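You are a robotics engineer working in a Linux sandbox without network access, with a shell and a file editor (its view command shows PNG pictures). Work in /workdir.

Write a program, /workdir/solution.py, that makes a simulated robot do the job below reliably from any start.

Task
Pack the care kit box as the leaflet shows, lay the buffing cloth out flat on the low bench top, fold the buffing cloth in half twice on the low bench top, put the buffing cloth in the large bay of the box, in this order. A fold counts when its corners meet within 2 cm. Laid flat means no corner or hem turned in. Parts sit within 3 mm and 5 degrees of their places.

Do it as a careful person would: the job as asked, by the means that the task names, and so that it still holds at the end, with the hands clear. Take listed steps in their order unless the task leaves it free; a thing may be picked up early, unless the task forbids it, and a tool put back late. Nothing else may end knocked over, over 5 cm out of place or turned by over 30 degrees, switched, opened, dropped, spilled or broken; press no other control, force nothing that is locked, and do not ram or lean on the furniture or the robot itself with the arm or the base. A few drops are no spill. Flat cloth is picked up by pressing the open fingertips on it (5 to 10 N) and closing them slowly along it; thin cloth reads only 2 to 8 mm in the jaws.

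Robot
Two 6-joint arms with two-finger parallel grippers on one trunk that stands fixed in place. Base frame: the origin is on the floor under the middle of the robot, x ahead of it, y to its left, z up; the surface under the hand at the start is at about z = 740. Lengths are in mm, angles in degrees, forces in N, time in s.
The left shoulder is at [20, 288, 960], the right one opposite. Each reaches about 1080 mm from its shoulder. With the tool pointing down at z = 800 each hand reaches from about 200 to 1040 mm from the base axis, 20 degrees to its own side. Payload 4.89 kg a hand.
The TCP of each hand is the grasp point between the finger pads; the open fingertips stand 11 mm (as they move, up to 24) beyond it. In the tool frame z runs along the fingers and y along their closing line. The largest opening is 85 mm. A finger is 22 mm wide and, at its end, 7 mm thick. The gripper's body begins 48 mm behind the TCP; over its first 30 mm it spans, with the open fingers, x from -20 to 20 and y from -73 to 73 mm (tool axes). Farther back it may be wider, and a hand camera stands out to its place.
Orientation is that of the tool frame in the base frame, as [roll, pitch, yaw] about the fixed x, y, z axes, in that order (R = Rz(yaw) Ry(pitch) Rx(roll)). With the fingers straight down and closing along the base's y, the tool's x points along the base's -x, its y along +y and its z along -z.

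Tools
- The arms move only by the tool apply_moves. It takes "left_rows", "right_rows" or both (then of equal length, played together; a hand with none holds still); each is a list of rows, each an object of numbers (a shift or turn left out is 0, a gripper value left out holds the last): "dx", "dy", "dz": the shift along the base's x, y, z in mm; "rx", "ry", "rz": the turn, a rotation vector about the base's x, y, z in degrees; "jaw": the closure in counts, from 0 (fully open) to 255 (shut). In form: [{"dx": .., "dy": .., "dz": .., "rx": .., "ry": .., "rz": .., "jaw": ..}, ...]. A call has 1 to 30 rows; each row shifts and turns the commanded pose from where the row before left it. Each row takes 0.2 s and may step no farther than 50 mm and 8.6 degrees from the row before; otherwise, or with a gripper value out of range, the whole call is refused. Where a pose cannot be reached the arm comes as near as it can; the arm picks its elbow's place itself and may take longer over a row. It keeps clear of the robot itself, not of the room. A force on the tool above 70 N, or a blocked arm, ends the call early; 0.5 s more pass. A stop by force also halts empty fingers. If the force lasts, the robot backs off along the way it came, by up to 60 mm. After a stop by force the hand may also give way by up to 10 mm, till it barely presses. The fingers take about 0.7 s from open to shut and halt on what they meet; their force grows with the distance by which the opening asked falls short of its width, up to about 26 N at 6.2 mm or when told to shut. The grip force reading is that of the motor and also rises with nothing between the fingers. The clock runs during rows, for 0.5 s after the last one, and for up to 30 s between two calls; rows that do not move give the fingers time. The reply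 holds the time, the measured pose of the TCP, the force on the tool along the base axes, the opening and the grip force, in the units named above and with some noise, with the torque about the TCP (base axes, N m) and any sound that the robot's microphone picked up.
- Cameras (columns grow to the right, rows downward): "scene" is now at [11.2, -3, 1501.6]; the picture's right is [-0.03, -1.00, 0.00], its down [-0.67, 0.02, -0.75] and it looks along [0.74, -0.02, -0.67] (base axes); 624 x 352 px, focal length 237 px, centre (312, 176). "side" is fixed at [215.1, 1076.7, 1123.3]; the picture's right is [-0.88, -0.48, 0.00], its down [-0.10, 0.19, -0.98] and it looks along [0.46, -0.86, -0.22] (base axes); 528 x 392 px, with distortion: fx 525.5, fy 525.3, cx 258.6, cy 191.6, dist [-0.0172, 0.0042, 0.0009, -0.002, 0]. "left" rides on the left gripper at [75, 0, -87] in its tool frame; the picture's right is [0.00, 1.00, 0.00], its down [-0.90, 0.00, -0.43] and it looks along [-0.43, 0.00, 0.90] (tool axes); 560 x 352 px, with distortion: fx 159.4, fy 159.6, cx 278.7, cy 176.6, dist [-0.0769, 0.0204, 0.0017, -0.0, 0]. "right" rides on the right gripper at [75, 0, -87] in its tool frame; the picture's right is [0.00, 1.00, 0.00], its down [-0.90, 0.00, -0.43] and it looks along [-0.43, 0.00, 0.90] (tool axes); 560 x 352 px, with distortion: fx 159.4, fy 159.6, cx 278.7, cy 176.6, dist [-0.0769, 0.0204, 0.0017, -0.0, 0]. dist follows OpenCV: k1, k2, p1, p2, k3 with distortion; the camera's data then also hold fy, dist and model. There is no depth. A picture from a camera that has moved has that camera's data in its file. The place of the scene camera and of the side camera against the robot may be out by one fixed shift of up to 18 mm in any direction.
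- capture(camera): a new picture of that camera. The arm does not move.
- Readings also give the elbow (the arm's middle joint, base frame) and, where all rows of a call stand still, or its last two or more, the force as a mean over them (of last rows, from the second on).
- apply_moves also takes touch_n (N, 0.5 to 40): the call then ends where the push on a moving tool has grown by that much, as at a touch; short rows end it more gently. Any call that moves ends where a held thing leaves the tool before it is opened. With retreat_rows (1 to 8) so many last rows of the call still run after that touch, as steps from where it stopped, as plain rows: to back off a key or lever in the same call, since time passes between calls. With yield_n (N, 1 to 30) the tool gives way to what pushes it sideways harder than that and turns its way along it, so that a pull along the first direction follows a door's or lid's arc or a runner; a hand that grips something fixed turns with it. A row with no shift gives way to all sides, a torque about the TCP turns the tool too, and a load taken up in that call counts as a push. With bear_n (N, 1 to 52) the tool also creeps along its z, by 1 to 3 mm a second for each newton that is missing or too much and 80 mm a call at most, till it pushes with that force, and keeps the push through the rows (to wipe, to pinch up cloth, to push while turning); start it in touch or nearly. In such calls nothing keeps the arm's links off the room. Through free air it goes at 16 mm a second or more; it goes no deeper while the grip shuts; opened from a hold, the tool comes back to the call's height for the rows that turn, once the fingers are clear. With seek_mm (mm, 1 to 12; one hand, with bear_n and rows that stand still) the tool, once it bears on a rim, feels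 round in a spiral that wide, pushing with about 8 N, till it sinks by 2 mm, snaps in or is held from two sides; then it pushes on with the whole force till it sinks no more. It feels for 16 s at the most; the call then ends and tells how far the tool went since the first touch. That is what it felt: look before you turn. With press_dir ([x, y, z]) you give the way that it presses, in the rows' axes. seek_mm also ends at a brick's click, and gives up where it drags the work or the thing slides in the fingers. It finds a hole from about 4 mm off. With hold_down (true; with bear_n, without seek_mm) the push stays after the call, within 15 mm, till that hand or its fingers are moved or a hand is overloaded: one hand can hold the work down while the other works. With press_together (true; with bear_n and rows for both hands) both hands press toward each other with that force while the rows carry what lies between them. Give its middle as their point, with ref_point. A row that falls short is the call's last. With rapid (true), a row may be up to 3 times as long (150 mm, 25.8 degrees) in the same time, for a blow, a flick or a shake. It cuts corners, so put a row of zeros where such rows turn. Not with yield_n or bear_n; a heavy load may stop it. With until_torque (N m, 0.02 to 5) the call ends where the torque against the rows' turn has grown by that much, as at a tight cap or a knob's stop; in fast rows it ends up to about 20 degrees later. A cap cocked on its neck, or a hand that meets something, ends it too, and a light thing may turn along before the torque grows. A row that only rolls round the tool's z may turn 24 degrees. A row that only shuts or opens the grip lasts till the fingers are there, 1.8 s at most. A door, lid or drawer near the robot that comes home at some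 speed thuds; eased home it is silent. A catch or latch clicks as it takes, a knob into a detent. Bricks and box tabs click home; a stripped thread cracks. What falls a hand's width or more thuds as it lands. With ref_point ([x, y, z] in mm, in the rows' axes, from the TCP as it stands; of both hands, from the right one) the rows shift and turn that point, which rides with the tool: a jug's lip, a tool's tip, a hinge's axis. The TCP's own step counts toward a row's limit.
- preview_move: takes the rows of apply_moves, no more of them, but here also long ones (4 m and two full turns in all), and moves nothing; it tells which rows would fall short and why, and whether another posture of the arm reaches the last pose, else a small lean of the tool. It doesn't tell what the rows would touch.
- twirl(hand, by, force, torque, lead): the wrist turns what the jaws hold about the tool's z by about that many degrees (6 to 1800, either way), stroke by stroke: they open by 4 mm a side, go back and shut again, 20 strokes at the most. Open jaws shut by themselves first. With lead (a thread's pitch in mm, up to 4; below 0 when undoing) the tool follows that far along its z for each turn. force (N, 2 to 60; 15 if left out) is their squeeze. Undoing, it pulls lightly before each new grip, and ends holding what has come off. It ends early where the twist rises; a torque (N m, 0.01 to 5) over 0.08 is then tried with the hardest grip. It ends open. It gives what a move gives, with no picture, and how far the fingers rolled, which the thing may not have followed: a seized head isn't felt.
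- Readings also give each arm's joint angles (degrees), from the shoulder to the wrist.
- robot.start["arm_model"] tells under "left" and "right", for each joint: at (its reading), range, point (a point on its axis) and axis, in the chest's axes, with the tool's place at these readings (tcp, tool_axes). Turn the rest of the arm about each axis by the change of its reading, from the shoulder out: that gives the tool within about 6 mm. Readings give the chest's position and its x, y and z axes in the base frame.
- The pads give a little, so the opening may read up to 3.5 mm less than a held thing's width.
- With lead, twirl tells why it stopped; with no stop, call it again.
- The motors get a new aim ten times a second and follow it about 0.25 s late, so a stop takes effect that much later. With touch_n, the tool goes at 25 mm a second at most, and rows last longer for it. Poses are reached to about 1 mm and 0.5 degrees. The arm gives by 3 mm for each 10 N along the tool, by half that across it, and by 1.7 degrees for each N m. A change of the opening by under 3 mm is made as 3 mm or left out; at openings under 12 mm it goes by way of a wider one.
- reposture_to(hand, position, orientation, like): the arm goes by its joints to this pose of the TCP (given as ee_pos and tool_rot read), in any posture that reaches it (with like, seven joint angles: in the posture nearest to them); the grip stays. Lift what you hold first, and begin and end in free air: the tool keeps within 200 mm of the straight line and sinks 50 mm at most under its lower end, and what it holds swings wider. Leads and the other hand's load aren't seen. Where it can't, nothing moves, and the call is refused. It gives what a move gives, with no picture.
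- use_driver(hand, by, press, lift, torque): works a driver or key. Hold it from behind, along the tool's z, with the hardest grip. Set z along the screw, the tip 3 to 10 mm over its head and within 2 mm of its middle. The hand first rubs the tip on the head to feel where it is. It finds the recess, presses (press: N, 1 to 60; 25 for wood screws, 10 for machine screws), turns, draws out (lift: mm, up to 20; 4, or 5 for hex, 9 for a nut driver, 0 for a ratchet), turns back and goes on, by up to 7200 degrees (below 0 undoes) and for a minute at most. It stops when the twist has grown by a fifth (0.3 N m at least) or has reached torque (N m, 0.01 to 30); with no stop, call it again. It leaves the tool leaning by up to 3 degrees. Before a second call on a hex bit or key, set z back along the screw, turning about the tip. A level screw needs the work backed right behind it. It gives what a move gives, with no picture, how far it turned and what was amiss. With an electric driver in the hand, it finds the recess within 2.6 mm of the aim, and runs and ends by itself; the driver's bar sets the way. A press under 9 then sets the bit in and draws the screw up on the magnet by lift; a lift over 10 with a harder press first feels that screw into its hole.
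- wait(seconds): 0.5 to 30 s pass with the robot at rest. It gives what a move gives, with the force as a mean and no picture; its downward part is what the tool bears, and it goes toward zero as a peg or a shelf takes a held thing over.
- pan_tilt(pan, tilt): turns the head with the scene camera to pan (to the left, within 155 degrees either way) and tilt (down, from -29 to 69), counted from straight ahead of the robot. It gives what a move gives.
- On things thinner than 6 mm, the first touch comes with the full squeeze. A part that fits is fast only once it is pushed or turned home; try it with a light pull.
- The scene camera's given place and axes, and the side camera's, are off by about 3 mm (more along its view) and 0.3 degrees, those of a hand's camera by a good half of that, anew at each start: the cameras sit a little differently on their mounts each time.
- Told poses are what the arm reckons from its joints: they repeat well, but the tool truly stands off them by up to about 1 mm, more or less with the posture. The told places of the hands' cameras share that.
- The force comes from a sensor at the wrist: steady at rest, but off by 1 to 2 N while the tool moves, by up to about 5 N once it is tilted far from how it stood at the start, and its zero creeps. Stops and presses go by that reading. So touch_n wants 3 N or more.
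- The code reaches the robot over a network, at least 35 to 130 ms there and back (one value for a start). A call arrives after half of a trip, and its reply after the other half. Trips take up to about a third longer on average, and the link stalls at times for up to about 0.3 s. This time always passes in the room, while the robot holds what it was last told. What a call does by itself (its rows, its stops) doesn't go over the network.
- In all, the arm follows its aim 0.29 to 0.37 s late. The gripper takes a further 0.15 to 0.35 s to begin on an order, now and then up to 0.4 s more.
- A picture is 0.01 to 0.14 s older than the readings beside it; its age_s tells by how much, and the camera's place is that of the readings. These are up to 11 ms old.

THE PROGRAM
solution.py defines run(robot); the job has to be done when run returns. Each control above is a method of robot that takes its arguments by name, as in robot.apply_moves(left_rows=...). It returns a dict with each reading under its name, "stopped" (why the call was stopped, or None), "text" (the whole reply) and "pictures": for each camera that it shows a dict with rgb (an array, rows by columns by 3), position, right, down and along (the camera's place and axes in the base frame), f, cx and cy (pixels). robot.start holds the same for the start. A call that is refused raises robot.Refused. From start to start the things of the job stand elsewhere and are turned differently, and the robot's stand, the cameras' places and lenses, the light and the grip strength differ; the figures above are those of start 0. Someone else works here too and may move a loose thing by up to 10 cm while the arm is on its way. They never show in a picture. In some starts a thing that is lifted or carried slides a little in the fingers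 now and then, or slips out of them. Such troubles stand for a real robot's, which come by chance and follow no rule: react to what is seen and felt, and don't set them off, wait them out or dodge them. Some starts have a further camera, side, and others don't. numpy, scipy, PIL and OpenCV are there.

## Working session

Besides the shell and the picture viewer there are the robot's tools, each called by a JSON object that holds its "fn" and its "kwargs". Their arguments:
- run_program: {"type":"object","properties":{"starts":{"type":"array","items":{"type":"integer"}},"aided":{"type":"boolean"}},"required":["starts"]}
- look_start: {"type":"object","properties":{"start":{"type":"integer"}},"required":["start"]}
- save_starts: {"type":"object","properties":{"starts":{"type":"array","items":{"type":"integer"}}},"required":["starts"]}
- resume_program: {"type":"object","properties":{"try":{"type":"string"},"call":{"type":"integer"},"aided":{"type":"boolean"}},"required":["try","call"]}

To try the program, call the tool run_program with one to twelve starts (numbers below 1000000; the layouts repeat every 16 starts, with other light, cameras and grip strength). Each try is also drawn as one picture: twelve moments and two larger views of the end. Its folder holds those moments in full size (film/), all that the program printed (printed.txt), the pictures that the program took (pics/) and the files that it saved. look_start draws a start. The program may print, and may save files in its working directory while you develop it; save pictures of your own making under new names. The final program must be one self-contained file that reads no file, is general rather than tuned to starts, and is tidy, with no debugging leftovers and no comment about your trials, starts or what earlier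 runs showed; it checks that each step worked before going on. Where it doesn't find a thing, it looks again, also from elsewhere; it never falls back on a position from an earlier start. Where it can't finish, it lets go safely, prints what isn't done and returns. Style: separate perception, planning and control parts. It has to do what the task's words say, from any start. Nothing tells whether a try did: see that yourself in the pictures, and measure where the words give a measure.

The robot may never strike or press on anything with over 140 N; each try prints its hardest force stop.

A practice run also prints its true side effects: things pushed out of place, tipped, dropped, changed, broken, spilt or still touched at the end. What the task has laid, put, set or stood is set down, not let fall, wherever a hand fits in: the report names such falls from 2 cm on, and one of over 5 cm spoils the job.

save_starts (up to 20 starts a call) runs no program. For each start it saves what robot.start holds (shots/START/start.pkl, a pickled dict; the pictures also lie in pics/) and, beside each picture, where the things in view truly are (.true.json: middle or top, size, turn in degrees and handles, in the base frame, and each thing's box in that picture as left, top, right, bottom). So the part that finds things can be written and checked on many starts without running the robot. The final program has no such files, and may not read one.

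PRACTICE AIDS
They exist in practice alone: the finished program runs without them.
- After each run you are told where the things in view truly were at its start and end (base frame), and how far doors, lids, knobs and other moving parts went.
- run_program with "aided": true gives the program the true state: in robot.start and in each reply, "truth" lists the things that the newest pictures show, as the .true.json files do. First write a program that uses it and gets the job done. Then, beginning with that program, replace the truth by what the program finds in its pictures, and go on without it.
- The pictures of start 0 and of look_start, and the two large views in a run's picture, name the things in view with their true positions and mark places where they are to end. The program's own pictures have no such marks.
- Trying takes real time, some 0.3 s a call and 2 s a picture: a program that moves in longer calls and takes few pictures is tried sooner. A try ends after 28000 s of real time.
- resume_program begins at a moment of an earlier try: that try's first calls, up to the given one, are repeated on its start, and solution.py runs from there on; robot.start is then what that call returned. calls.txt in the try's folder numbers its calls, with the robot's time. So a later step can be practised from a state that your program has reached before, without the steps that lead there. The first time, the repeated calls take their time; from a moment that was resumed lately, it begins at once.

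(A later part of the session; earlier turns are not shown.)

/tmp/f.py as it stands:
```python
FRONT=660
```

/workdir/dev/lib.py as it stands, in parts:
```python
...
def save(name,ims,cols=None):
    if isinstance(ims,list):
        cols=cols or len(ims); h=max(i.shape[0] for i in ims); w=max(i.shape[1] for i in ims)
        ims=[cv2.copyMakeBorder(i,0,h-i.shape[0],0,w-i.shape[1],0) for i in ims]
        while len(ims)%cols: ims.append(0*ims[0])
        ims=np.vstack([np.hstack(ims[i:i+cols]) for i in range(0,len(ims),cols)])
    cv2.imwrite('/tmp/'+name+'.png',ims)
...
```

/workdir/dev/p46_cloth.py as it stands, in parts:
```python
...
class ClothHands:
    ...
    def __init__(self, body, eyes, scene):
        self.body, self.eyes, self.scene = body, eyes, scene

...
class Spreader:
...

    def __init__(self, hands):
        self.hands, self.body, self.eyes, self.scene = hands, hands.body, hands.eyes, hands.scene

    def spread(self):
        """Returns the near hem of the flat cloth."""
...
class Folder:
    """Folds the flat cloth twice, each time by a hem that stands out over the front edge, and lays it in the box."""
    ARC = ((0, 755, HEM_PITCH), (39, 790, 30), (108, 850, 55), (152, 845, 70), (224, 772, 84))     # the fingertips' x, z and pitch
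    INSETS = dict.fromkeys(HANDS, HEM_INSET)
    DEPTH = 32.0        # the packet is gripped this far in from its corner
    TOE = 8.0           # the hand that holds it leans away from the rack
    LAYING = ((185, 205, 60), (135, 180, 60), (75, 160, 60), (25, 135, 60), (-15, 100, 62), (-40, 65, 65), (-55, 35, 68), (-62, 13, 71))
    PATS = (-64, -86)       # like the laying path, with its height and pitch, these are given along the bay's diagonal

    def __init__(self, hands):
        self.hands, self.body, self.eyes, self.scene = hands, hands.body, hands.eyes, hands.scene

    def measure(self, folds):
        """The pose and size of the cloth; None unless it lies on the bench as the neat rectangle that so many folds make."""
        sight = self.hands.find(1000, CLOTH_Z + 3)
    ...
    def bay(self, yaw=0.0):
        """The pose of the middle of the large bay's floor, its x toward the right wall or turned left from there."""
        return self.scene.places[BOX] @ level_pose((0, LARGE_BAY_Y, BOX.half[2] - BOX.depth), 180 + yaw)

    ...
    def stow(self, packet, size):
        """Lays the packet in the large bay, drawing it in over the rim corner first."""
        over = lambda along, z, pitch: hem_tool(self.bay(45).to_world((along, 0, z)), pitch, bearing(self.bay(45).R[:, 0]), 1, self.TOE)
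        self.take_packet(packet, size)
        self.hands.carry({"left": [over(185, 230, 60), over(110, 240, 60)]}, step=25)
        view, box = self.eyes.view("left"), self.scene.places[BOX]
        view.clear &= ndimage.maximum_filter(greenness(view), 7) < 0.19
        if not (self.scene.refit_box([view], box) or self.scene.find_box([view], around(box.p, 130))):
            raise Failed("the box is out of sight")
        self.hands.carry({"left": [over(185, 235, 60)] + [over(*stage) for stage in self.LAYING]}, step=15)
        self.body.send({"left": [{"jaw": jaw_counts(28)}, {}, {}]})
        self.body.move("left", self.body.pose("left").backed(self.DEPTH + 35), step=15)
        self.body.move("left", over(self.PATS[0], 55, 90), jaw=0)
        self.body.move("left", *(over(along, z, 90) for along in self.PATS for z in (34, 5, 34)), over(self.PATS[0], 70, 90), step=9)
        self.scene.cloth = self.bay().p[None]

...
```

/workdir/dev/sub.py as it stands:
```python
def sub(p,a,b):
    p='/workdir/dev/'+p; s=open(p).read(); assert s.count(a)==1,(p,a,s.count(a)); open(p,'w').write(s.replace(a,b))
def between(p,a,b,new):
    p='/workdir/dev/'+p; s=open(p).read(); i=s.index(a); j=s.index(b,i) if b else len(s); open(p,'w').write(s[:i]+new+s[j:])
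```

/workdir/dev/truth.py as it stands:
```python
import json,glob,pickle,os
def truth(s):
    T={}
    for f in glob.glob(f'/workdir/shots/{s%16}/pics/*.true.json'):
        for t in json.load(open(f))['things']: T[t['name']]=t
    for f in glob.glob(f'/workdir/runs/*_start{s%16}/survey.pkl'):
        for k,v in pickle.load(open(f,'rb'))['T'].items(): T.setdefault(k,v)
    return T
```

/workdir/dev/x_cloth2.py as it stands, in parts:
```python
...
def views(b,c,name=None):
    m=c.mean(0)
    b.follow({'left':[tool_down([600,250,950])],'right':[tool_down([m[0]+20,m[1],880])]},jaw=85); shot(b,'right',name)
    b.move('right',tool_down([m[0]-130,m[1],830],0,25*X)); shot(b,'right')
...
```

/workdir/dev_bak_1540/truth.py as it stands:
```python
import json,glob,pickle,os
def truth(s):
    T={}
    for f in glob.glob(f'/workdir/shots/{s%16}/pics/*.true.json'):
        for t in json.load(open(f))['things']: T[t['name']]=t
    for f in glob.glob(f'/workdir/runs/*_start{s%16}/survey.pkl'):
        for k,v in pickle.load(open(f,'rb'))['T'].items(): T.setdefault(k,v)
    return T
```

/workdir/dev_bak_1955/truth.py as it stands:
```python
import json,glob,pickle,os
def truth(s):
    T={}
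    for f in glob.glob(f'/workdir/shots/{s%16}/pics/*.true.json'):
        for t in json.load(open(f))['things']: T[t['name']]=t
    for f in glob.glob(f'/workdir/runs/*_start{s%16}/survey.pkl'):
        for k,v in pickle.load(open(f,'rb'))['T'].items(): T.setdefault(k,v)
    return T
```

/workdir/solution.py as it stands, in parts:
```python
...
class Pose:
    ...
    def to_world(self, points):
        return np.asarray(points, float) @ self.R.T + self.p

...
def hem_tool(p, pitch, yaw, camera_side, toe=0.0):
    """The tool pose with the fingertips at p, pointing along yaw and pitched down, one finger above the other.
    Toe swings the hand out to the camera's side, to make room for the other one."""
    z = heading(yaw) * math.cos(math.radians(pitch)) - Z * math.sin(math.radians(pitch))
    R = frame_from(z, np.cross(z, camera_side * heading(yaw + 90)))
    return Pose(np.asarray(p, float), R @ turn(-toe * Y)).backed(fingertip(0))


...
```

```bash
cd /workdir; grep -n "view\|refit_box" runs/045_start10/log.txt | tail -8; ls runs/045_start10/film; tail -25 runs/045_start10/log.txt | cut -c1-200
```

```text
75:   view 55 right [822 -204 863]
89:   view 66 right [814 -114 1002]
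91:   view 68 right [812 -11 1002]
102:   view 75 right [550 -2 938]
112:   view 83 left [906 328 1075]
113:refit_box True sup 0.87/170 [768.8 305.3 756.0] yaw 89.83 tilt 0.0 TRUE [771 306 756] y90 t0 (0.1s)
123:   view 92 left [798 252 1005]
125:   view 94 left [799 357 1004]
00_227s.png
01_255s.png
02_269s.png
03_283s.png
04_287s.png
05_311s.png
06_328s.png
07_335s.png
08_339s.png
09_369s.png
10_387s.png
11_421s.png
   . 77 382.6 l[531.9 5.3 763.2] o58.5/0 F[1.4 -0.1 -1.4]  
   . 78 384.4 l[586.2 6.1 747.5] o58.5/0 F[0.2 0.0 -1.9]  
   . 79 386.5 l[586.6 6.3 750.5] o3.0/43 F[1.2 0.0 1.7]  
grip_hem y3 o3.0/43 (0.0s)
>> gripped GAPS [5 5 7 8 13 14] TRUE [583 0 751] [590 -4 749] [580 3 753] [583 7 753] top 754 open 0.27
   . 81 390.1 l[745.1 5.6 973.7] o2.7/43 F[0.7 -1.2 -1.6]  
   . 82 394.1 l[873.0 237.2 1006.7] o2.7/42 F[0.9 0.1 -1.4]  
   view 83 left [906 328 1075]
refit_box True sup 0.87/170 [768.8 305.3 756.0] yaw 89.83 tilt 0.0 TRUE [771 306 756] y90 t0 (0.1s)
   . 84 400.8 l[763.6 346.1 823.9] o2.7/43 F[1.1 -0.5 -0.6]  
   . 85 402.5 l[752.4 357.1 782.8] o2.7/43 F[1.3 -0.9 1.5]  
   . 86 404.2 l[752.4 357.0 781.9] o28.9/0 F[1.4 -0.4 0.1]  
   . 87 406.2 l[744.3 379.1 844.4] o28.9/0 F[0.8 -0.7 -0.9]  
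>> released GAPS [5 8 9 9 10 12] TRUE [724 377 747] [729 369 748] [726 377 752] [734 376 754] top 767 open 0.25
   . 89 407.8 l[757.2 352.8 824.8] o0.0/34 F[1.1 0.2 -0.5]  
   . 90 414.1 l[757.2 352.4 839.8] o0.0/34 F[0.4 0.2 0.3]  
stow t=414 (0.5s)
   . 91 418.9 l[874.4 253.1 913.2] o85.1/0 F[1.0 -0.2 -0.3]  
   view 92 left [798 252 1005]
   . 93 420.5 l[874.8 357.8 913.0] o85.1/0 F[1.4 0.1 -0.2]  
   view 94 left [799 357 1004]
find close (0.6s)
misfold 2 9.7 GAPS [5 8 9 9 10 12] TRUE [724 377 747] [729 369 748] [726 377 752] [734 376 754] top 768 open 0.25 (0.0s)
is_stowed True (0.6s)
next_cloth_step t=420 (1.8s)
```

View /workdir/runs/045_start10/film.png

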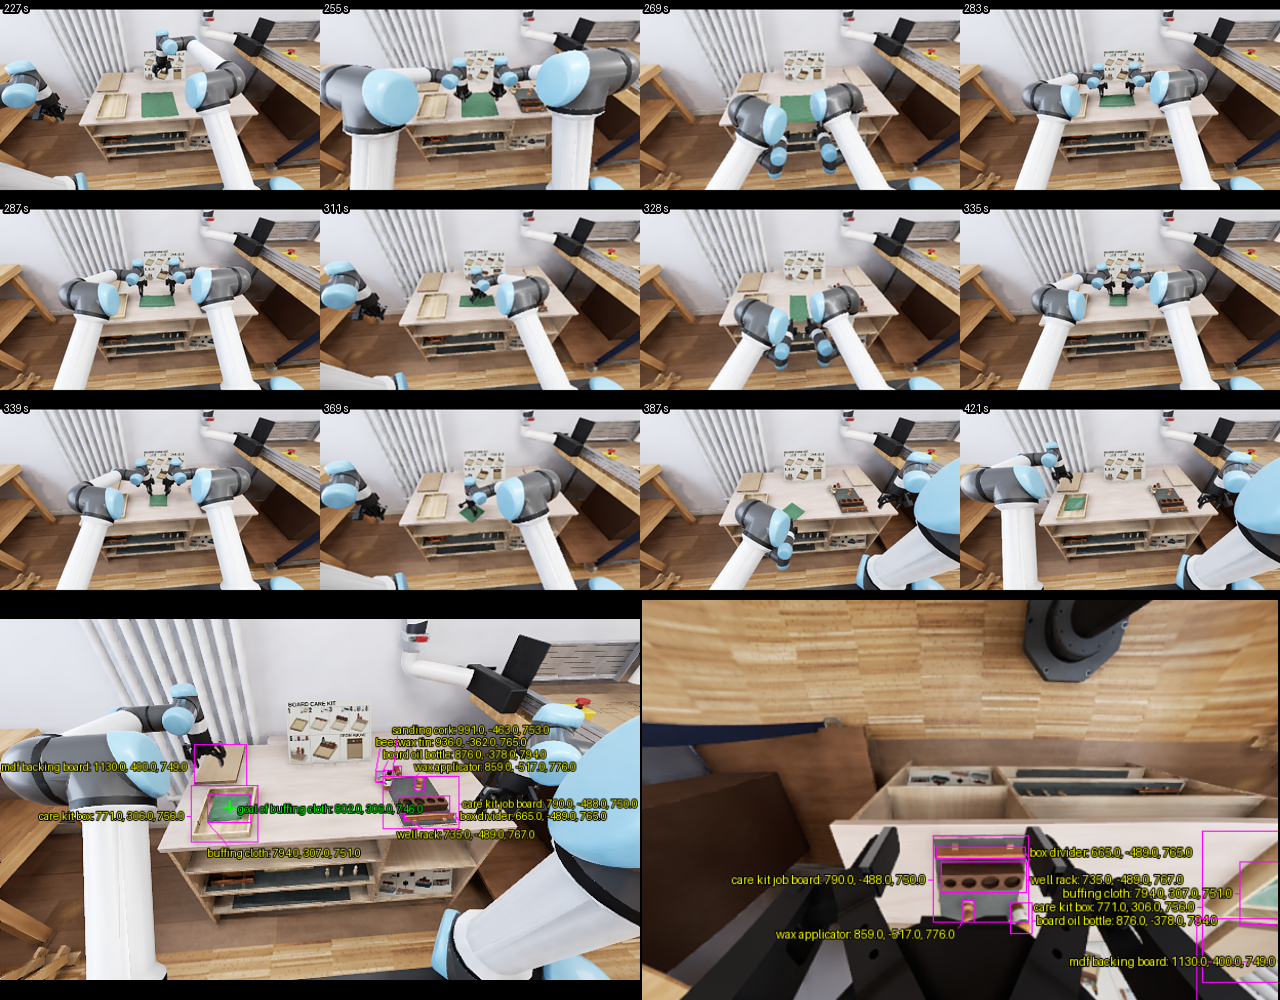

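```bash
cd /workdir; cat > /tmp/v.py <<'EOF'
exec(open('/workdir/dev/lib.py').read())
import pickle,sys
from PIL import Image
f=open('/workdir/runs/%s/views.pkl'%sys.argv[1],'rb'); want=list(map(int,sys.argv[2].split(','))); ims=[]
while True:
    try: d=pickle.load(f)
    except EOFError: break
    if d['n'] in want: ims.append(np.array(d['pic']['rgb'],np.uint8))
while len(ims)%2: ims.append(ims[0]*0)
Image.fromarray(np.vstack([np.hstack(ims[i:i+2]) for i in range(0,len(ims),2)])).save('/tmp/o.png')
EOF
cp /tmp/v.py dev/vshow.py; python3 dev/vshow.py 045_start10 75,83,92,94
```

```text
(no output)
```

View /tmp/o.png

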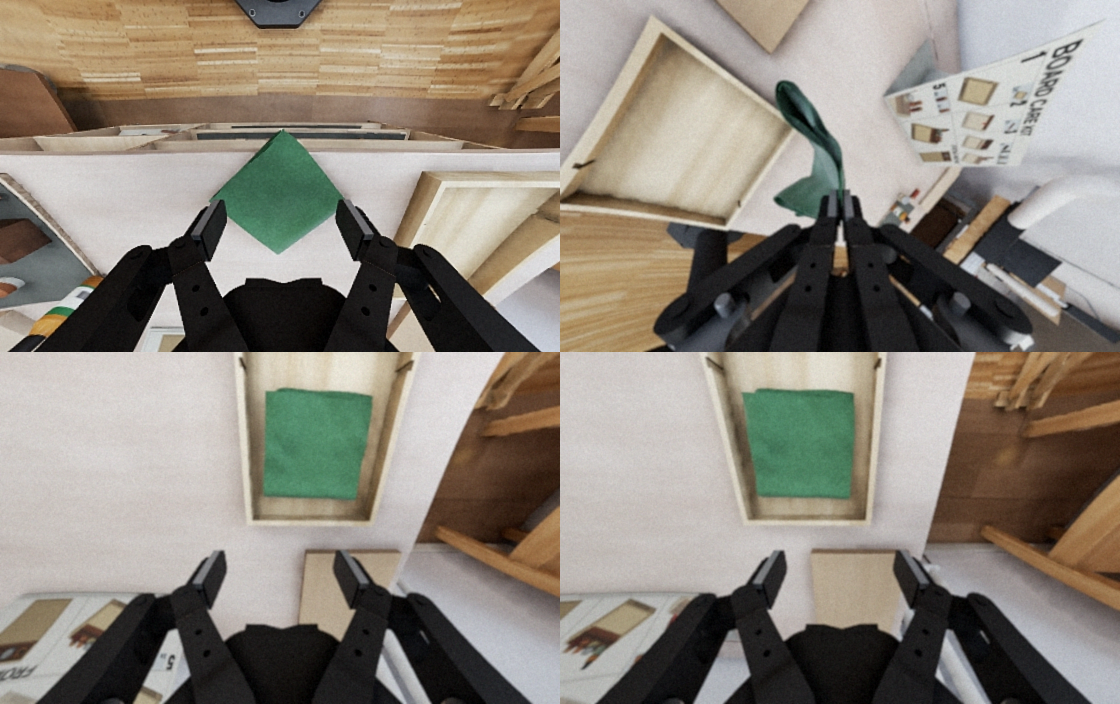

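```bash
cd /workdir; cat > /tmp/ed.py <<'EOF'
from sub import *
between('p46_cloth.py','    LAYING = ((185','    def __init__(self, hands):\n        self.hands, self.body, self.eyes, self.scene = hands, hands.body, hands.eyes, hands.scene\n\n    def measure','''    # the fingertips' way along the bay's diagonal, with their height and pitch; and the places to pat, along and across it
    LAYING = ((185, 205, 60), (135, 180, 60), (75, 160, 60), (25, 135, 60), (-13, 100, 62), (-37, 65, 65), (-51, 35, 68), (-58, 13, 71))
    PATS = ((-62, 0), (-84, 0), (0, -82), (0, 82))

''')
sub('p46_cloth.py','over = lambda along, z, pitch: hem_tool(self.bay(45).to_world((along, 0, z))','over = lambda along, z, pitch, across=0: hem_tool(self.bay(45).to_world((along, across, z))')
sub('p46_cloth.py','over(self.PATS[0], 55, 90), jaw=0)','over(-60, 55, 90), jaw=0)')
sub('p46_cloth.py','*(over(along, z, 90) for along in self.PATS for z in (34, 5, 34)), over(self.PATS[0], 70, 90), step=9)','*(over(along, z, 90, across) for along, across in self.PATS for z in (34, 5, 34)), over(0, 70, 90, 60), step=10)')
EOF
cd dev; python3 - < /tmp/ed.py; cd ..; for F in 610 660; do echo "FRONT=$F" > /tmp/f.py; dev/build.sh /tmp/f.py dev/m1.py; python3 dev/mock.py 0 | sed -n '/^stow/,$p'; done; dev/build.sh dev/x_short.py dev/x_dbg.py dev/x_clog.py dev/x_tc.py; python3 -c "compile(open('solution.py').read(),'s','exec')"
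```

```text
stow 198
NEAR call 217 hands 619 bottle 66 cork 11 [745. 318. 804.] [ 470. -540.  980.]
NEAR call 218 hands 564 bottle 25 cork 13 [745. 249. 794.] [ 470. -540.  980.]
stow 219
NEAR call 238 hands 619 bottle 66 cork 11 [745. 318. 804.] [ 470. -540.  980.]
NEAR call 239 hands 564 bottle 25 cork 13 [745. 249. 794.] [ 470. -540.  980.]
smooth 45 240
smooth 135 245
smooth 225 250
smooth 315 256
fetch 261
drop 274
drop 283
mock ok: calls 291 time 739
stow 198
UNREACHABLE call 199 left [911.   8. 900.] [ 0.14 -0.1  -0.99]
NEAR call 217 hands 619 bottle 66 cork 11 [795. 318. 804.] [ 470. -540.  980.]
NEAR call 218 hands 564 bottle 25 cork 13 [795. 249. 794.] [ 470. -540.  980.]
stow 219
NEAR call 238 hands 619 bottle 66 cork 11 [795. 318. 804.] [ 470. -540.  980.]
NEAR call 239 hands 564 bottle 25 cork 13 [795. 249. 794.] [ 470. -540.  980.]
smooth 45 240
smooth 135 245
smooth 225 250
smooth 315 256
fetch 261
drop 274
drop 283
mock ok: calls 291 time 743
```

{"fn": "run_program", "kwargs": {"starts": [7,8,11,14], "aided": true}}

```text
start 7: the program ran to its end; ended at 103 s after 60 calls; force stops 0; side effects: none; picture: runs/046_start7/film.png
truly, at the start (base frame, mm): care kit box middle [771.0, 127.0, 756.0], turned -8.0 degrees; box divider middle [647.0, -459.0, 762.0], turned 79.0 degrees; well rack middle [747.0, -521.0, 767.0], turned -80.0 degrees; board oil bottle middle [833.0, -581.0, 794.0], turned 79.0 degrees; beeswax tin middle [829.0, -450.0, 769.0], turned 158.0 degrees; wax applicator middle [916.0, -381.0, 754.0], turned 3.0 degrees; sanding cork middle [941.0, -538.0, 776.0], turned -114.0 degrees; buffing cloth middle [802.0, -215.0, 757.0], its own corners [[697.0, -238.0, 741.0], [794.0, -238.0, 741.0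], [890.0, -140.0, 741.0], [781.0, -205.0, 776.0]], 19% lying open; low bench top top [1010.0, -200.0, 740.0], turned -90.0 degrees; large bay of the box top [767.0, 97.0, 746.0], turned -8.0 degrees
truly, at the end (base frame, mm): care kit box middle [770.0, 91.0, 756.0], turned 90.0 degrees; box divider middle [647.0, -459.0, 762.0], turned 79.0 degrees; well rack middle [747.0, -521.0, 767.0], turned -80.0 degrees; board oil bottle middle [833.0, -581.0, 794.0], turned 79.0 degrees; beeswax tin middle [829.0, -450.0, 769.0], turned 158.0 degrees; wax applicator middle [916.0, -381.0, 754.0], turned 3.0 degrees; sanding cork middle [941.0, -538.0, 776.0], turned -114.0 degrees; buffing cloth middle [802.0, -215.0, 757.0], its own corners [[697.0, -238.0, 741.0], [794.0, -238.0, 741.0], [890.0, -140.0, 741.0], [781.0, -205.0, 776.0]], 19% lying open; low bench top top [1010.0, -200.0, 740.0], turned -90.0 degrees; large bay of the box top [801.0, 91.0, 746.0], turned 90.0 degrees; care kit job board middle [790.0, -554.0, 750.0], turned -90.0 degrees
Stopped: the box can't be made out. Not done: packing the divider, packing the rack, packing the bottle, packing the tin, packing the applicator, packing the cork, laying the cloth out flat and folding it, folding the cloth again, putting the cloth in the box.

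start 8: the program ran to its end; ended at 1018 s after 509 calls; force stops 0; side effects: none; picture: runs/046_start8/film.png
truly, at the start (base frame, mm): care kit box middle [872.0, 25.0, 756.0], turned -68.0 degrees; box divider middle [676.0, -416.0, 762.0], turned 102.0 degrees; well rack middle [763.0, -489.0, 767.0], turned -98.0 degrees; board oil bottle middle [878.0, -540.0, 794.0], turned 172.0 degrees; beeswax tin middle [837.0, -649.0, 759.0], turned 172.0 degrees; wax applicator middle [939.0, -519.0, 776.0], turned 46.0 degrees; sanding cork middle [925.0, -614.0, 776.0], turned 93.0 degrees; buffing cloth middle [855.0, -248.0, 759.0], its own corners [[747.0, -271.0, 741.0], [837.0, -258.0, 741.0], [967.0, -172.0, 741.0], [824.0, -279.0, 781.0]], 19% lying open; low bench top top [1010.0, -200.0, 740.0], turned -90.0 degrees; large bay of the box top [844.0, 13.0, 746.0], turned -68.0 degrees
truly, at the end (base frame, mm): care kit box middle [772.0, 304.0, 756.0], turned 90.0 degrees; box divider middle [704.0, 304.0, 759.0], turned 90.0 degrees; well rack middle [673.0, 304.0, 764.0], turned 90.0 degrees; board oil bottle middle [673.0, 235.0, 813.0], turned 82.0 degrees; beeswax tin middle [673.0, 285.0, 788.0], turned -145.0 degrees; wax applicator middle [673.0, 333.0, 795.0], turned -44.0 degrees; sanding cork middle [673.0, 376.0, 795.0], turned 4.0 degrees; buffing cloth middle [807.0, 307.0, 750.0], its own corners [[731.0, 372.0, 747.0], [742.0, 368.0, 757.0], [735.0, 369.0, 756.0], [735.0, 368.0, 750.0]], 25% lying open; low bench top top [1010.0, -200.0, 740.0], turned -90.0 degrees; large bay of the box top [803.0, 304.0, 746.0], turned 90.0 degrees; care kit job board middle [817.0, -497.0, 750.0], turned -98.0 degrees
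The box is packed, and the folded cloth lies in its large bay.

start 11: the program ran to its end; ended at 872 s after 469 calls; force stops 0; side effects: none; picture: runs/046_start11/film.png
truly, at the start (base frame, mm): care kit box middle [786.0, -10.0, 756.0], turned 20.0 degrees; box divider middle [668.0, -475.0, 758.0], turned 86.0 degrees; well rack middle [750.0, -585.0, 767.0], turned -90.0 degrees; board oil bottle middle [863.0, -410.0, 758.0], turned -4.0 degrees; beeswax tin middle [826.0, -594.0, 769.0], turned 78.0 degrees; wax applicator middle [911.0, -411.0, 755.0], turned -169.0 degrees; sanding cork middle [993.0, -537.0, 753.0], turned -100.0 degrees; buffing cloth middle [818.0, -245.0, 757.0], its own corners [[681.0, -264.0, 747.0], [806.0, -286.0, 741.0], [906.0, -170.0, 741.0], [812.0, -205.0, 741.0]], 23% lying open; low bench top top [1010.0, -250.0, 740.0], turned -90.0 degrees; large bay of the box top [797.0, -39.0, 746.0], turned 20.0 degrees; care kit job board middle [805.0, -585.0, 750.0], turned -90.0 degrees
truly, at the end (base frame, mm): care kit box middle [771.0, 304.0, 756.0], turned 90.0 degrees; box divider middle [704.0, 305.0, 759.0], turned -90.0 degrees; well rack middle [673.0, 304.0, 764.0], turned 90.0 degrees; board oil bottle middle [673.0, 236.0, 813.0], turned -65.0 degrees; beeswax tin middle [673.0, 286.0, 788.0], turned -12.0 degrees; wax applicator middle [673.0, 334.0, 795.0], turned 118.0 degrees; sanding cork middle [673.0, 377.0, 795.0], turned -2.0 degrees; buffing cloth middle [802.0, 310.0, 748.0], its own corners [[734.0, 380.0, 748.0], [730.0, 381.0, 747.0], [738.0, 373.0, 752.0], [737.0, 373.0, 751.0]], 26% lying open; low bench top top [1010.0, -250.0, 740.0], turned -90.0 degrees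; large bay of the box top [802.0, 305.0, 746.0], turned 90.0 degrees; care kit job board middle [805.0, -585.0, 750.0], turned -90.0 degrees
The box is packed, and the folded cloth lies in its large bay.

start 14: the program ran to its end; ended at 859 s after 408 calls; force stops 0; side effects: none; picture: runs/046_start14/film.png
truly, at the start (base frame, mm): care kit box middle [781.0, 264.0, 756.0], turned 41.0 degrees; box divider middle [961.0, -585.0, 762.0], turned -177.0 degrees; well rack middle [727.0, -445.0, 767.0], turned -83.0 degrees; board oil bottle middle [904.0, -379.0, 794.0], turned 89.0 degrees; beeswax tin middle [636.0, -527.0, 765.0], turned -12.0 degrees; wax applicator middle [912.0, -449.0, 776.0], turned 28.0 degrees; sanding cork middle [803.0, -455.0, 776.0], turned 176.0 degrees; buffing cloth middle [845.0, -153.0, 758.0], its own corners [[744.0, -181.0, 741.0], [843.0, -177.0, 741.0], [950.0, -52.0, 745.0], [819.0, -217.0, 741.0]], 24% lying open; low bench top top [1010.0, -150.0, 740.0], turned -90.0 degrees; large bay of the box top [801.0, 241.0, 746.0], turned 41.0 degrees
truly, at the end (base frame, mm): care kit box middle [769.0, 90.0, 756.0], turned 90.0 degrees; box divider middle [702.0, 90.0, 759.0], turned 90.0 degrees; well rack middle [671.0, 90.0, 764.0], turned 90.0 degrees; board oil bottle middle [670.0, 21.0, 813.0], turned 179.0 degrees; beeswax tin middle [636.0, -527.0, 765.0], turned -12.0 degrees; wax applicator middle [912.0, -449.0, 776.0], turned 28.0 degrees; sanding cork middle [803.0, -455.0, 776.0], turned 176.0 degrees; buffing cloth middle [845.0, -153.0, 758.0], its own corners [[744.0, -181.0, 741.0], [843.0, -177.0, 741.0], [950.0, -52.0, 745.0], [819.0, -217.0, 741.0]], 24% lying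 open; low bench top top [1010.0, -150.0, 740.0], turned -90.0 degrees; large bay of the box top [800.0, 89.0, 746.0], turned 90.0 degrees; care kit job board middle [805.0, -485.0, 750.0], turned -90.0 degrees
truly, parts that move: cnc router emergency stop slides from 0 (shut) to 8 (open) mm: 0 at the start, 0 to 0 on the way, 0 at the end
Stopped: DEV LIMIT t=853. Not done: packing the tin, packing the applicator, packing the cork, laying the cloth out flat and folding it, folding the cloth again, putting the cloth in the box.
```

```bash
cd /workdir; for s in 7 8 11 14; do echo "== $s"; grep -E '^(!!|pack |pack_box|fit_in False|Traceback|get_ready|work_cloth)|left the tool' runs/046_start$s/log.txt | cut -c1-110; done
```

```text
== 7
!! get_ready FAILED the box can't be made out
== 8
get_ready t=117 (42.2s)
pack divider DONE t=175 (3.7s)
!! take FAILED the hand met something at the rack
pack rack DONE t=256 (10.2s)
pack bottle DONE t=299 (5.4s)
pack tin DONE t=400 (20.4s)
pack applicator DONE t=449 (4.2s)
pack cork DONE t=500 (5.3s)
pack_box t=506 (50.4s)
work_cloth t=1006 (10.3s)
pack_box t=1012 (1.2s)
== 11
get_ready t=73 (31.0s)
pack divider DONE t=191 (7.4s)
pack rack DONE t=246 (5.6s)
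pack bottle DONE t=314 (8.8s)
pack tin DONE t=356 (4.7s)
pack applicator DONE t=423 (5.9s)
pack cork DONE t=497 (7.6s)
pack_box t=502 (41.1s)
work_cloth t=860 (7.2s)
pack_box t=866 (1.1s)
== 14
get_ready t=108 (43.5s)
pack divider DONE t=227 (7.8s)
pack rack DONE t=279 (5.1s)
pack bottle DONE t=323 (5.7s)
!! locate FAILED the tin wasn't found
!! locate FAILED the tin wasn't found
!! locate FAILED the tin wasn't found
!! locate FAILED the tin wasn't found
!! locate FAILED the tin wasn't found
!! locate FAILED the tin wasn't found
!! locate FAILED the tin wasn't found
!! locate FAILED the tin wasn't found
!! locate FAILED the tin wasn't found
Traceback (most recent call last):
```

```bash
cd /workdir; grep -v '^   \.' runs/046_start7/log.txt | cut -c1-170 | head -70; echo; grep -n 'tin' runs/046_start14/log.txt | grep -v plan_move | cut -c1-190 | head -12
```

```text
   view 3 left [779 130 1078]
   view 5 left [739 -1 1078]
refit_box True sup 0.99/403 [768.9 124.2 754.1] yaw -8.25 tilt 0.0 TRUE [771 127 756] y-8 t0 (0.2s)
   view 7 left [769 74 976]
   view 9 left [768 124 976]
   view 11 left [768 184 976]
   view 13 left [767 123 976]
refit_box True sup 0.99/349 [769.2 124.9 754.4] yaw -8.22 tilt 0.0 TRUE [771 127 756] y-8 t0 (0.2s)
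refit_box True sup 1.00/618 [770.5 126.7 756.0] yaw -8.29 tilt 0.0 TRUE [771 127 756] y-8 t0 (0.3s)
calibrate left True [1.9 0.6 -1.5][-0.23 0.02 0.06] front 609.75 (1.3s)
   view 15 left [768 128 1027]
refit_box True sup 1.00/166 [770.7 126.7 755.8] yaw -8.30 tilt 0.0 TRUE [771 127 756] y-8 t0 (0.1s)
   view 25 left [766 89 1027]
refit_box True sup 0.99/202 [769.3 90.7 756.0] yaw 90.17 tilt 0.0 TRUE [770 91 756] y90 t0 (0.1s)
slide_box  (0.4s)
   view 28 right [769 91 1027]
refit_box True sup 0.99/174 [768.9 94.8 758.3] yaw 89.97 tilt 0.0 TRUE [770 91 756] y90 t0 (0.1s)
   view 30 right [769 45 977]
   view 32 right [769 95 976]
   view 34 right [750 140 977]
   view 36 right [769 95 976]
refit_box True sup 0.73/192 [772.4 90.2 749.4] yaw 89.83 tilt 0.0 TRUE [770 91 756] y90 t0 (0.2s)
calibrate right False None front 609.75 (1.3s)
   view 38 right [772 90 1027]
refit_box True sup 0.96/172 [766.8 90.8 757.7] yaw 89.96 tilt 0.0 TRUE [770 91 756] y90 t0 (0.1s)
   view 40 right [767 41 976]
   view 42 right [765 92 977]
   view 44 right [765 150 976]
   view 46 right [767 91 977]
refit_box True sup 0.70/182 [772.2 90.3 749.0] yaw 89.88 tilt 0.0 TRUE [770 91 756] y90 t0 (0.2s)
calibrate right False None front 609.75 (1.2s)
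   view 48 right [773 90 1026]
refit_box True sup 0.93/165 [767.3 91.2 758.2] yaw 89.94 tilt 0.0 TRUE [770 91 756] y90 t0 (0.1s)
   view 50 right [767 42 975]
   view 52 right [767 92 978]
   view 54 right [767 151 978]
   view 56 right [768 90 978]
refit_box True sup 0.69/179 [772.8 90.8 749.3] yaw 89.88 tilt 0.0 TRUE [770 91 756] y90 t0 (0.2s)
calibrate right False None front 609.75 (1.1s)
!! get_ready FAILED the box can't be made out

59:refit_part tin [37, 39, 41, 43, 45] col 0.75 sup 0.27/42 NO [732.4 -572.9 771.4] yaw -107.76 tilt 159.8 TRUE [636 -527 765] y-12 t20 (2.6s)
73:refit_part tin [37, 39, 41, 43, 45, 47, 49, 51, 53, 55] col 0.49 sup 0.13/50 NO [843.5 -474.1 763.7] yaw 163.37 tilt 17.1 TRUE [636 -527 765] y-12 t20 (9.0s)
290:refit_part tin [177, 179, 181, 183, 185] col 0.65 sup 0.16/25 NO [901.0 -561.4 777.0] yaw 119.63 tilt 152.8 TRUE [636 -527 765] y-12 t20 (3.0s)
303:refit_part tin [177, 179, 181, 183, 185, 187, 189, 191, 193, 195] col 0.03 sup 0.38/134 NO [697.8 -525.8 766.1] yaw -8.15 tilt 167.6 TRUE [636 -527 765] y-12 t20 (6.6s)
304:!! locate FAILED the tin wasn't found
320:refit_part tin [201, 203, 205, 207, 209] col -0.06 sup 0.17/42 NO [855.1 -421.9 769.0] yaw 49.11 tilt 50.5 TRUE [636 -527 765] y-12 t20 (4.1s)
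333:refit_part tin [201, 203, 205, 207, 209, 211, 213, 215, 217, 219] col 0.32 sup 0.28/111 NO [676.4 -520.4 766.7] yaw -147.08 tilt 149.9 TRUE [636 -527 765] y-12 t20 (5.3s)
334:!! locate FAILED the tin wasn't found
350:refit_part tin [225, 227, 229, 231, 233] col 0.30 sup 0.38/77 NO [657.0 -522.5 761.6] yaw -74.62 tilt 96.8 TRUE [636 -527 765] y-12 t20 (4.8s)
363:refit_part tin [225, 227, 229, 231, 233, 235, 237, 239, 241, 243] col 0.13 sup 0.27/113 NO [685.0 -521.5 763.1] yaw 1.32 tilt 169.0 TRUE [636 -527 765] y-12 t20 (9.4s)
364:!! locate FAILED the tin wasn't found
380:refit_part tin [249, 251, 253, 255, 257] col 0.10 sup 0.31/79 NO [890.0 -577.0 772.9] yaw 91.86 tilt 165.8 TRUE [636 -527 765] y-12 t20 (3.7s)
```

```bash
cd /workdir; cat dev/lib.py; sed -n 1,150p dev/p12_find.py
```

```text
import glob,pickle,sys,os,json
sys.path.insert(0,'/workdir/dev')
for f in sorted(glob.glob('/workdir/dev/p[0-9]*.py')): exec(compile(open(f).read(),f,'exec'),globals())
from top import grid
from truth import truth
NAMES={'box divider':DIVIDER,'well rack':RACK,'board oil bottle':BOTTLE,'beeswax tin':TIN,'wax applicator':APPLICATOR,'sanding cork':CORK,'care kit box':BOX,'care kit job board':BOARD}
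def rpose(r,h): return Pose(vec(*r[h+'_ee_pos']),Rotation.from_euler('xyz',r[h+'_tool_rot'],degrees=True).as_matrix())
def mkview(e,mount=None):
    h=e.get('cam','right'); return View(e['pic'],mount,rpose(e['reading'],h),e['reading'][h+'_opening'])
def tpose(t):
    c=vec(*t['centre'])
    if 'job board' in t['name']: c[2]=744.5
    return Pose(c,turn(t['yaw']*Z)@turn(-t['tilt']*X))
def survey(s):
    d=pickle.load(open(f'/workdir/runs/008_start{s}/survey.pkl','rb')); return d['D'],d['T']
SV=(1,2,3,4,5,8,10,11)
def crop(v,c,r=40,k=4,draw=()):
    u=np.rint(v.project(c)).astype(int); im=cv2.copyMakeBorder(v.rgb[...,::-1].astype('u1'),2*r,2*r,2*r,2*r,0); u=np.clip(u,-r,v.size+r-1)
    im=cv2.resize(im[u[1]+r:u[1]+3*r,u[0]+r:u[0]+3*r],None,fx=k,fy=k,interpolation=cv2.INTER_CUBIC)
    for pts,col in draw:
        for q in np.reshape(pts,(-1,2)): cv2.circle(im,tuple(np.rint(((q-u+r+.5)*k-.5)*8).astype(int).tolist()),6,col,-1,cv2.LINE_AA,3)
    return im
def loadviews(run):
    out={}; f=open(f'/workdir/runs/{run}/views.pkl','rb')
    while True:
        try: e=pickle.load(f)
        except EOFError: return out
        v=View(e['pic'],e['mount'] and Pose(*e['mount']),Pose(*e['tool']),e['opening']); v.e=e; v.tool=Pose(*e['tool']); out[e['n']]=v
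SHAPES={s.name:s for s in (DIVIDER,RACK,BOTTLE,TIN,APPLICATOR,CORK,BOX,BOARD)}
def scene_of(v):
    sc=Scene(); sc.front=v.e['front']; sc.places={SHAPES[k]:Pose(*p) for k,p in v.e['places'].items()}; sc.packed=[SHAPES[k] for k in v.e['packed']]; return sc
def save(name,ims,cols=None):
    if isinstance(ims,list):
        cols=cols or len(ims); h=max(i.shape[0] for i in ims); w=max(i.shape[1] for i in ims)
        ims=[cv2.copyMakeBorder(i,0,h-i.shape[0],0,w-i.shape[1],0) for i in ims]
        while len(ims)%cols: ims.append(0*ims[0])
        ims=np.vstack([np.hstack(ims[i:i+cols]) for i in range(0,len(ims),cols)])
    cv2.imwrite('/tmp/'+name+'.png',ims)
bgr=lambda v: np.ascontiguousarray(v.rgb[...,::-1].astype('u1'))


# ======================================================================================
# Perception: finding a rigid thing by its colours
# ======================================================================================
PALETTE = {     # tones (see View.tones) from shaded to fully lit; the spreads of redness and blueness about them
    "amber": (((-1.1, 0.3, -0.45), (-0.7, 0.38, -0.65), (-0.45, 0.28, -0.7), (-0.25, 0.19, -0.45)), (0.06, 0.15)),
    "green": (((-1.15, -0.2, -0.42), (-0.75, -0.22, -0.3), (-0.35, -0.2, -0.15)), (0.17, 0.13)),
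    "white": (((-0.6, 0.0, -0.03), (-0.1, -0.02, -0.01), (0.15, -0.03, 0.01)), (0.035, 0.045)),
    "black": (((-1.9, 0.05, -0.02), (-1.2, -0.04, 0.08), (-0.75, -0.07, 0.09)), (0.05, 0.06)),
    "yellow": (((-0.75, 0.05, -0.27), (-0.3, 0.05, -0.34), (0.0, 0.0, -0.18)), (0.04, 0.13)),
    "metal": (((-1.1, -0.04, 0.01), (-0.4, -0.01, 0.01), (-0.1, -0.03, 0.03)), (0.04, 0.05)),
    "lid": (((-0.45, -0.04, 0.06), (-0.15, -0.06, 0.075), (0.2, -0.055, 0.035)), (0.02, 0.025)),
    "beech": (((-1.15, 0.44, -0.3), (-0.5, 0.34, -0.25), (-0.2, 0.21, -0.18)), (0.05, 0.05)),
    "tan": (((-0.75, 0.22, -0.18), (-0.4, 0.18, -0.23), (0.0, 0.07, -0.19)), (0.045, 0.05)),
    "red": (((-1.5, 0.68, -0.12), (-0.9, 0.62, -0.09), (-0.55, 0.6, -0.1)), (0.08, 0.05)),
    "cherry": (((-1.6, 0.47, -0.33), (-0.95, 0.41, -0.29), (-0.3, 0.25, -0.21), (-0.05, 0.15, -0.18)), (0.04, 0.04)),
    "walnut": (((-1.6, 0.26, -0.12), (-0.75, 0.2, -0.09), (-0.3, 0.14, -0.06)), (0.04, 0.035)),
    "well": (((-2.1, 0.26, -0.09), (-1.3, 0.17, -0.05), (-0.8, 0.11, -0.02)), (0.06, 0.05)),
}


def likeness(view, colour):
    """For each pixel, how much likelier its tone is for this colour than for the picture at large (logarithm)."""
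    if "commonness" not in view.cache:
        cell, low = vec(0.15, 0.025, 0.025), vec(-2.6, -1.0, -1.2)
        index = np.clip(((view.tones - low) / cell).astype(int), 0, (22, 79, 63))
        counts = np.zeros((23, 80, 64))
        np.add.at(counts, tuple(index[view.clear].T), 1 / view.clear.sum() / cell.prod())
        view.cache["commonness"] = ndimage.gaussian_filter(counts, 1.0)[tuple(np.moveaxis(index, -1, 0))] + 0.15
    if colour not in view.cache:
        curve, spread = map(np.array, PALETTE[colour])
        nearest = np.stack([np.interp(view.tones[..., 0], curve[:, 0], column) for column in curve.T], axis=-1)
        misfit = (((view.tones - nearest) / vec(0.13, *spread)) ** 2).sum(axis=-1)
        density = (1 + misfit / 8) ** -5.5 / (5.6 * spread.prod() * (np.ptp(curve[:, 0]) + 0.3))
        ratio = np.log(0.15 + np.minimum(density / view.cache["commonness"], 12))
        burnt_out = (view.rgb.min(axis=-1) > 243) & (curve[-1, 0] > 0.1)
        view.cache[colour] = np.where(view.clear & ~burnt_out, ratio, 0).astype(np.float32)
    return view.cache[colour]


def colour_scores(shape, views, positions, rotations, samples):
    """How well the views bear out each of these poses."""
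    picked = np.random.default_rng(0).permutation(len(shape.skin))[:samples]
    points = positions[:, None] + shape.skin[picked] @ rotations.transpose(0, 2, 1)
    normals = shape.normals[picked] @ rotations.transpose(0, 2, 1)
    scores = np.zeros(len(positions))
    for view in views:
        sight = view.camera.p - points
        facing = np.maximum((sight * normals).sum(axis=-1) / np.linalg.norm(sight, axis=-1), 0)
        pixels = view.project(points)
        for colour in set(shape.colours[picked]):
            of_it = shape.colours[picked] == colour
            scores += (facing[:, of_it] * view.lookup(likeness(view, colour), pixels[:, of_it])).sum(axis=1)
    return scores / len(picked)


def lowest_z(shape, positions, rotations):
    """The height of the lowest point, for one pose or many."""
    up = np.abs(rotations[..., 2, :])
    if isinstance(shape, Slab):
        return positions[..., 2] - up @ shape.half
    return positions[..., 2] - up[..., 2] * shape.height / 2 - np.hypot(up[..., 0], up[..., 1]) * shape.radius


def resting_ways(shape):
    """Rotations in which a thing may rest, roughly."""
    if isinstance(shape, Turned):
        return np.array([np.eye(3), turn(180 * X)] + [turn(yaw * Z) @ turn(90 * X) for yaw in range(0, 360, 24)])
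    return np.array([turn(yaw * Z) @ turn(roll * X) for roll in (0, 90) for yaw in range(0, 360 if shape.wells else 180, 6)])


def likely_spots(shape, views, region, count):
    """The spots on the bench, within region, near which the views agree on all of the thing's colours."""
    grid, total = bench_grid(region, 5), 0
    for colour, share in zip(*np.unique(shape.colours, return_counts=True)):
        levels = []
        for height in np.arange(8, shape.height + 18, 9):
            pixels = [view.project(grid + height * Z) for view in views]
            levels.append(sum(view.lookup(likeness(view, colour), p) for view, p in zip(views, pixels)))
        near = ndimage.maximum_filter(np.max(levels, axis=0), max(round(min(shape.size[0], shape.height) / 8), 1))
        total = total + math.sqrt(share) * ndimage.gaussian_filter(near, 1.0)
    peaks = total >= ndimage.rank_filter(total, -10, size=7)
    return grid[peaks][np.argsort(-total[peaks])[:count]]


def climb(shape, positions, rotations, judge):
    """Improves each pose by random trials in ever smaller steps; these are long along a long thing."""
    random, trials, count = np.random.default_rng(1), 40, len(positions)
    lever = np.maximum(np.roll(shape.size, 1), np.roll(shape.size, 2)) / 2
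    stretch = vec(max(shape.size[0] / shape.height, 1), 1, 1)
    for step in (7, 6, 5, 5, 4, 3, 2.2, 1.6, 1.1, 0.8, 0.5):
        change = random.normal(size=(count, trials, 6)) * step * (random.random((count, trials, 6)) < 0.5)
        change[:, 0] = 0
        turns = Rotation.from_rotvec((change[..., 3:] / lever).reshape(-1, 3)).as_matrix().reshape(count, trials, 3, 3)
        moved, turned = positions[:, None] + change[..., :3] * stretch @ rotations.transpose(0, 2, 1), rotations[:, None] @ turns
        scores = judge(moved.reshape(-1, 3), turned.reshape(-1, 3, 3), 250).reshape(count, trials)
        best = np.arange(count), scores.argmax(axis=1)
        positions, rotations = moved[best], turned[best]
    return positions, rotations


def leaders(positions, rotations, scores, count):
    """The numbers of the best poses that differ from one another."""
    scores, picked = scores.copy(), []
    while len(picked) < count and np.isfinite(scores.max()):
        picked.append(scores.argmax())
        apart = np.linalg.norm(positions - positions[picked[-1]], axis=1)
        scores[(np.einsum("kij,ij->k", rotations, rotations[picked[-1]]) > 2.5) & (apart < 15)] = -np.inf
        scores[apart < 30] -= 0.02 * abs(np.nanmax(scores))
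    return picked


def search(shape, views, region, others=()):
    """The poses of a thing within region that fit the views' colours best and keep out of the others (shape, pose)."""
    def judge(positions, rotations, samples):
        gap = lowest_z(shape, positions, rotations) - BENCH_Z
        penalty = 0.02 * (np.maximum(-2 - gap, 0) + np.maximum(gap - 16, 0))
        for other, pose in others:
            penalty += 0.05 * np.maximum(shape.size.min() / 3 - other.distance(pose.to_local(positions)), 0)
        return colour_scores(shape, views, positions, rotations, samples) - len(views) * penalty

    spots, ways = likely_spots(shape, views, region, 250), resting_ways(shape)
    rest = 6 - lowest_z(shape, np.zeros(3), ways)
    positions = (spots[:, None] + rest[:, None] * Z).reshape(-1, 3)
    rotations = np.tile(ways, (len(spots), 1, 1))
    scores = np.concatenate([judge(positions[i:i + 3000], rotations[i:i + 3000], 70) for i in range(0, len(positions), 3000)])
    first = leaders(positions, rotations, scores, 12)
    positions, rotations = climb(shape, positions[first], rotations[first], judge)
    scores = judge(positions, rotations, 1500)
    return [Pose(positions[i], rotations[i]) for i in leaders(positions, rotations, scores, 4) if scores[i] >= scores.max() - 0.3 * abs(scores.max())]


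def settled(shape, pose):
    """The pose tipped onto the side that is most nearly level."""
    sides = [Z, Y if isinstance(shape, Slab) else unit(pose.R[2] * (1, 1, 0))]
    up = max((sign * pose.R @ side for side in sides for sign in (1, -1)), key=lambda direction: direction[2])
    return Pose(pose.p, turn(unit(np.cross(up, Z)) * angle_between(up, Z)) @ pose.R)


def unhidden(view, points, solids):
    """Which points none of the solids (shape, pose) hides from the camera. The points lie on the first of them."""
    sight = view.camera.p - points
    sight /= np.linalg.norm(sight, axis=-1, keepdims=True)
    along = points[:, None] + sight[:, None] * np.r_[1.5, 3, np.arange(6, 130, 5)][:, None]
    free = np.ones(len(points), bool)
    for number, (shape, pose) in enumerate(solids):
        free &= shape.distance(pose.to_local(along)).min(axis=1) > (2.0 if number else -0.25)
    return free
```

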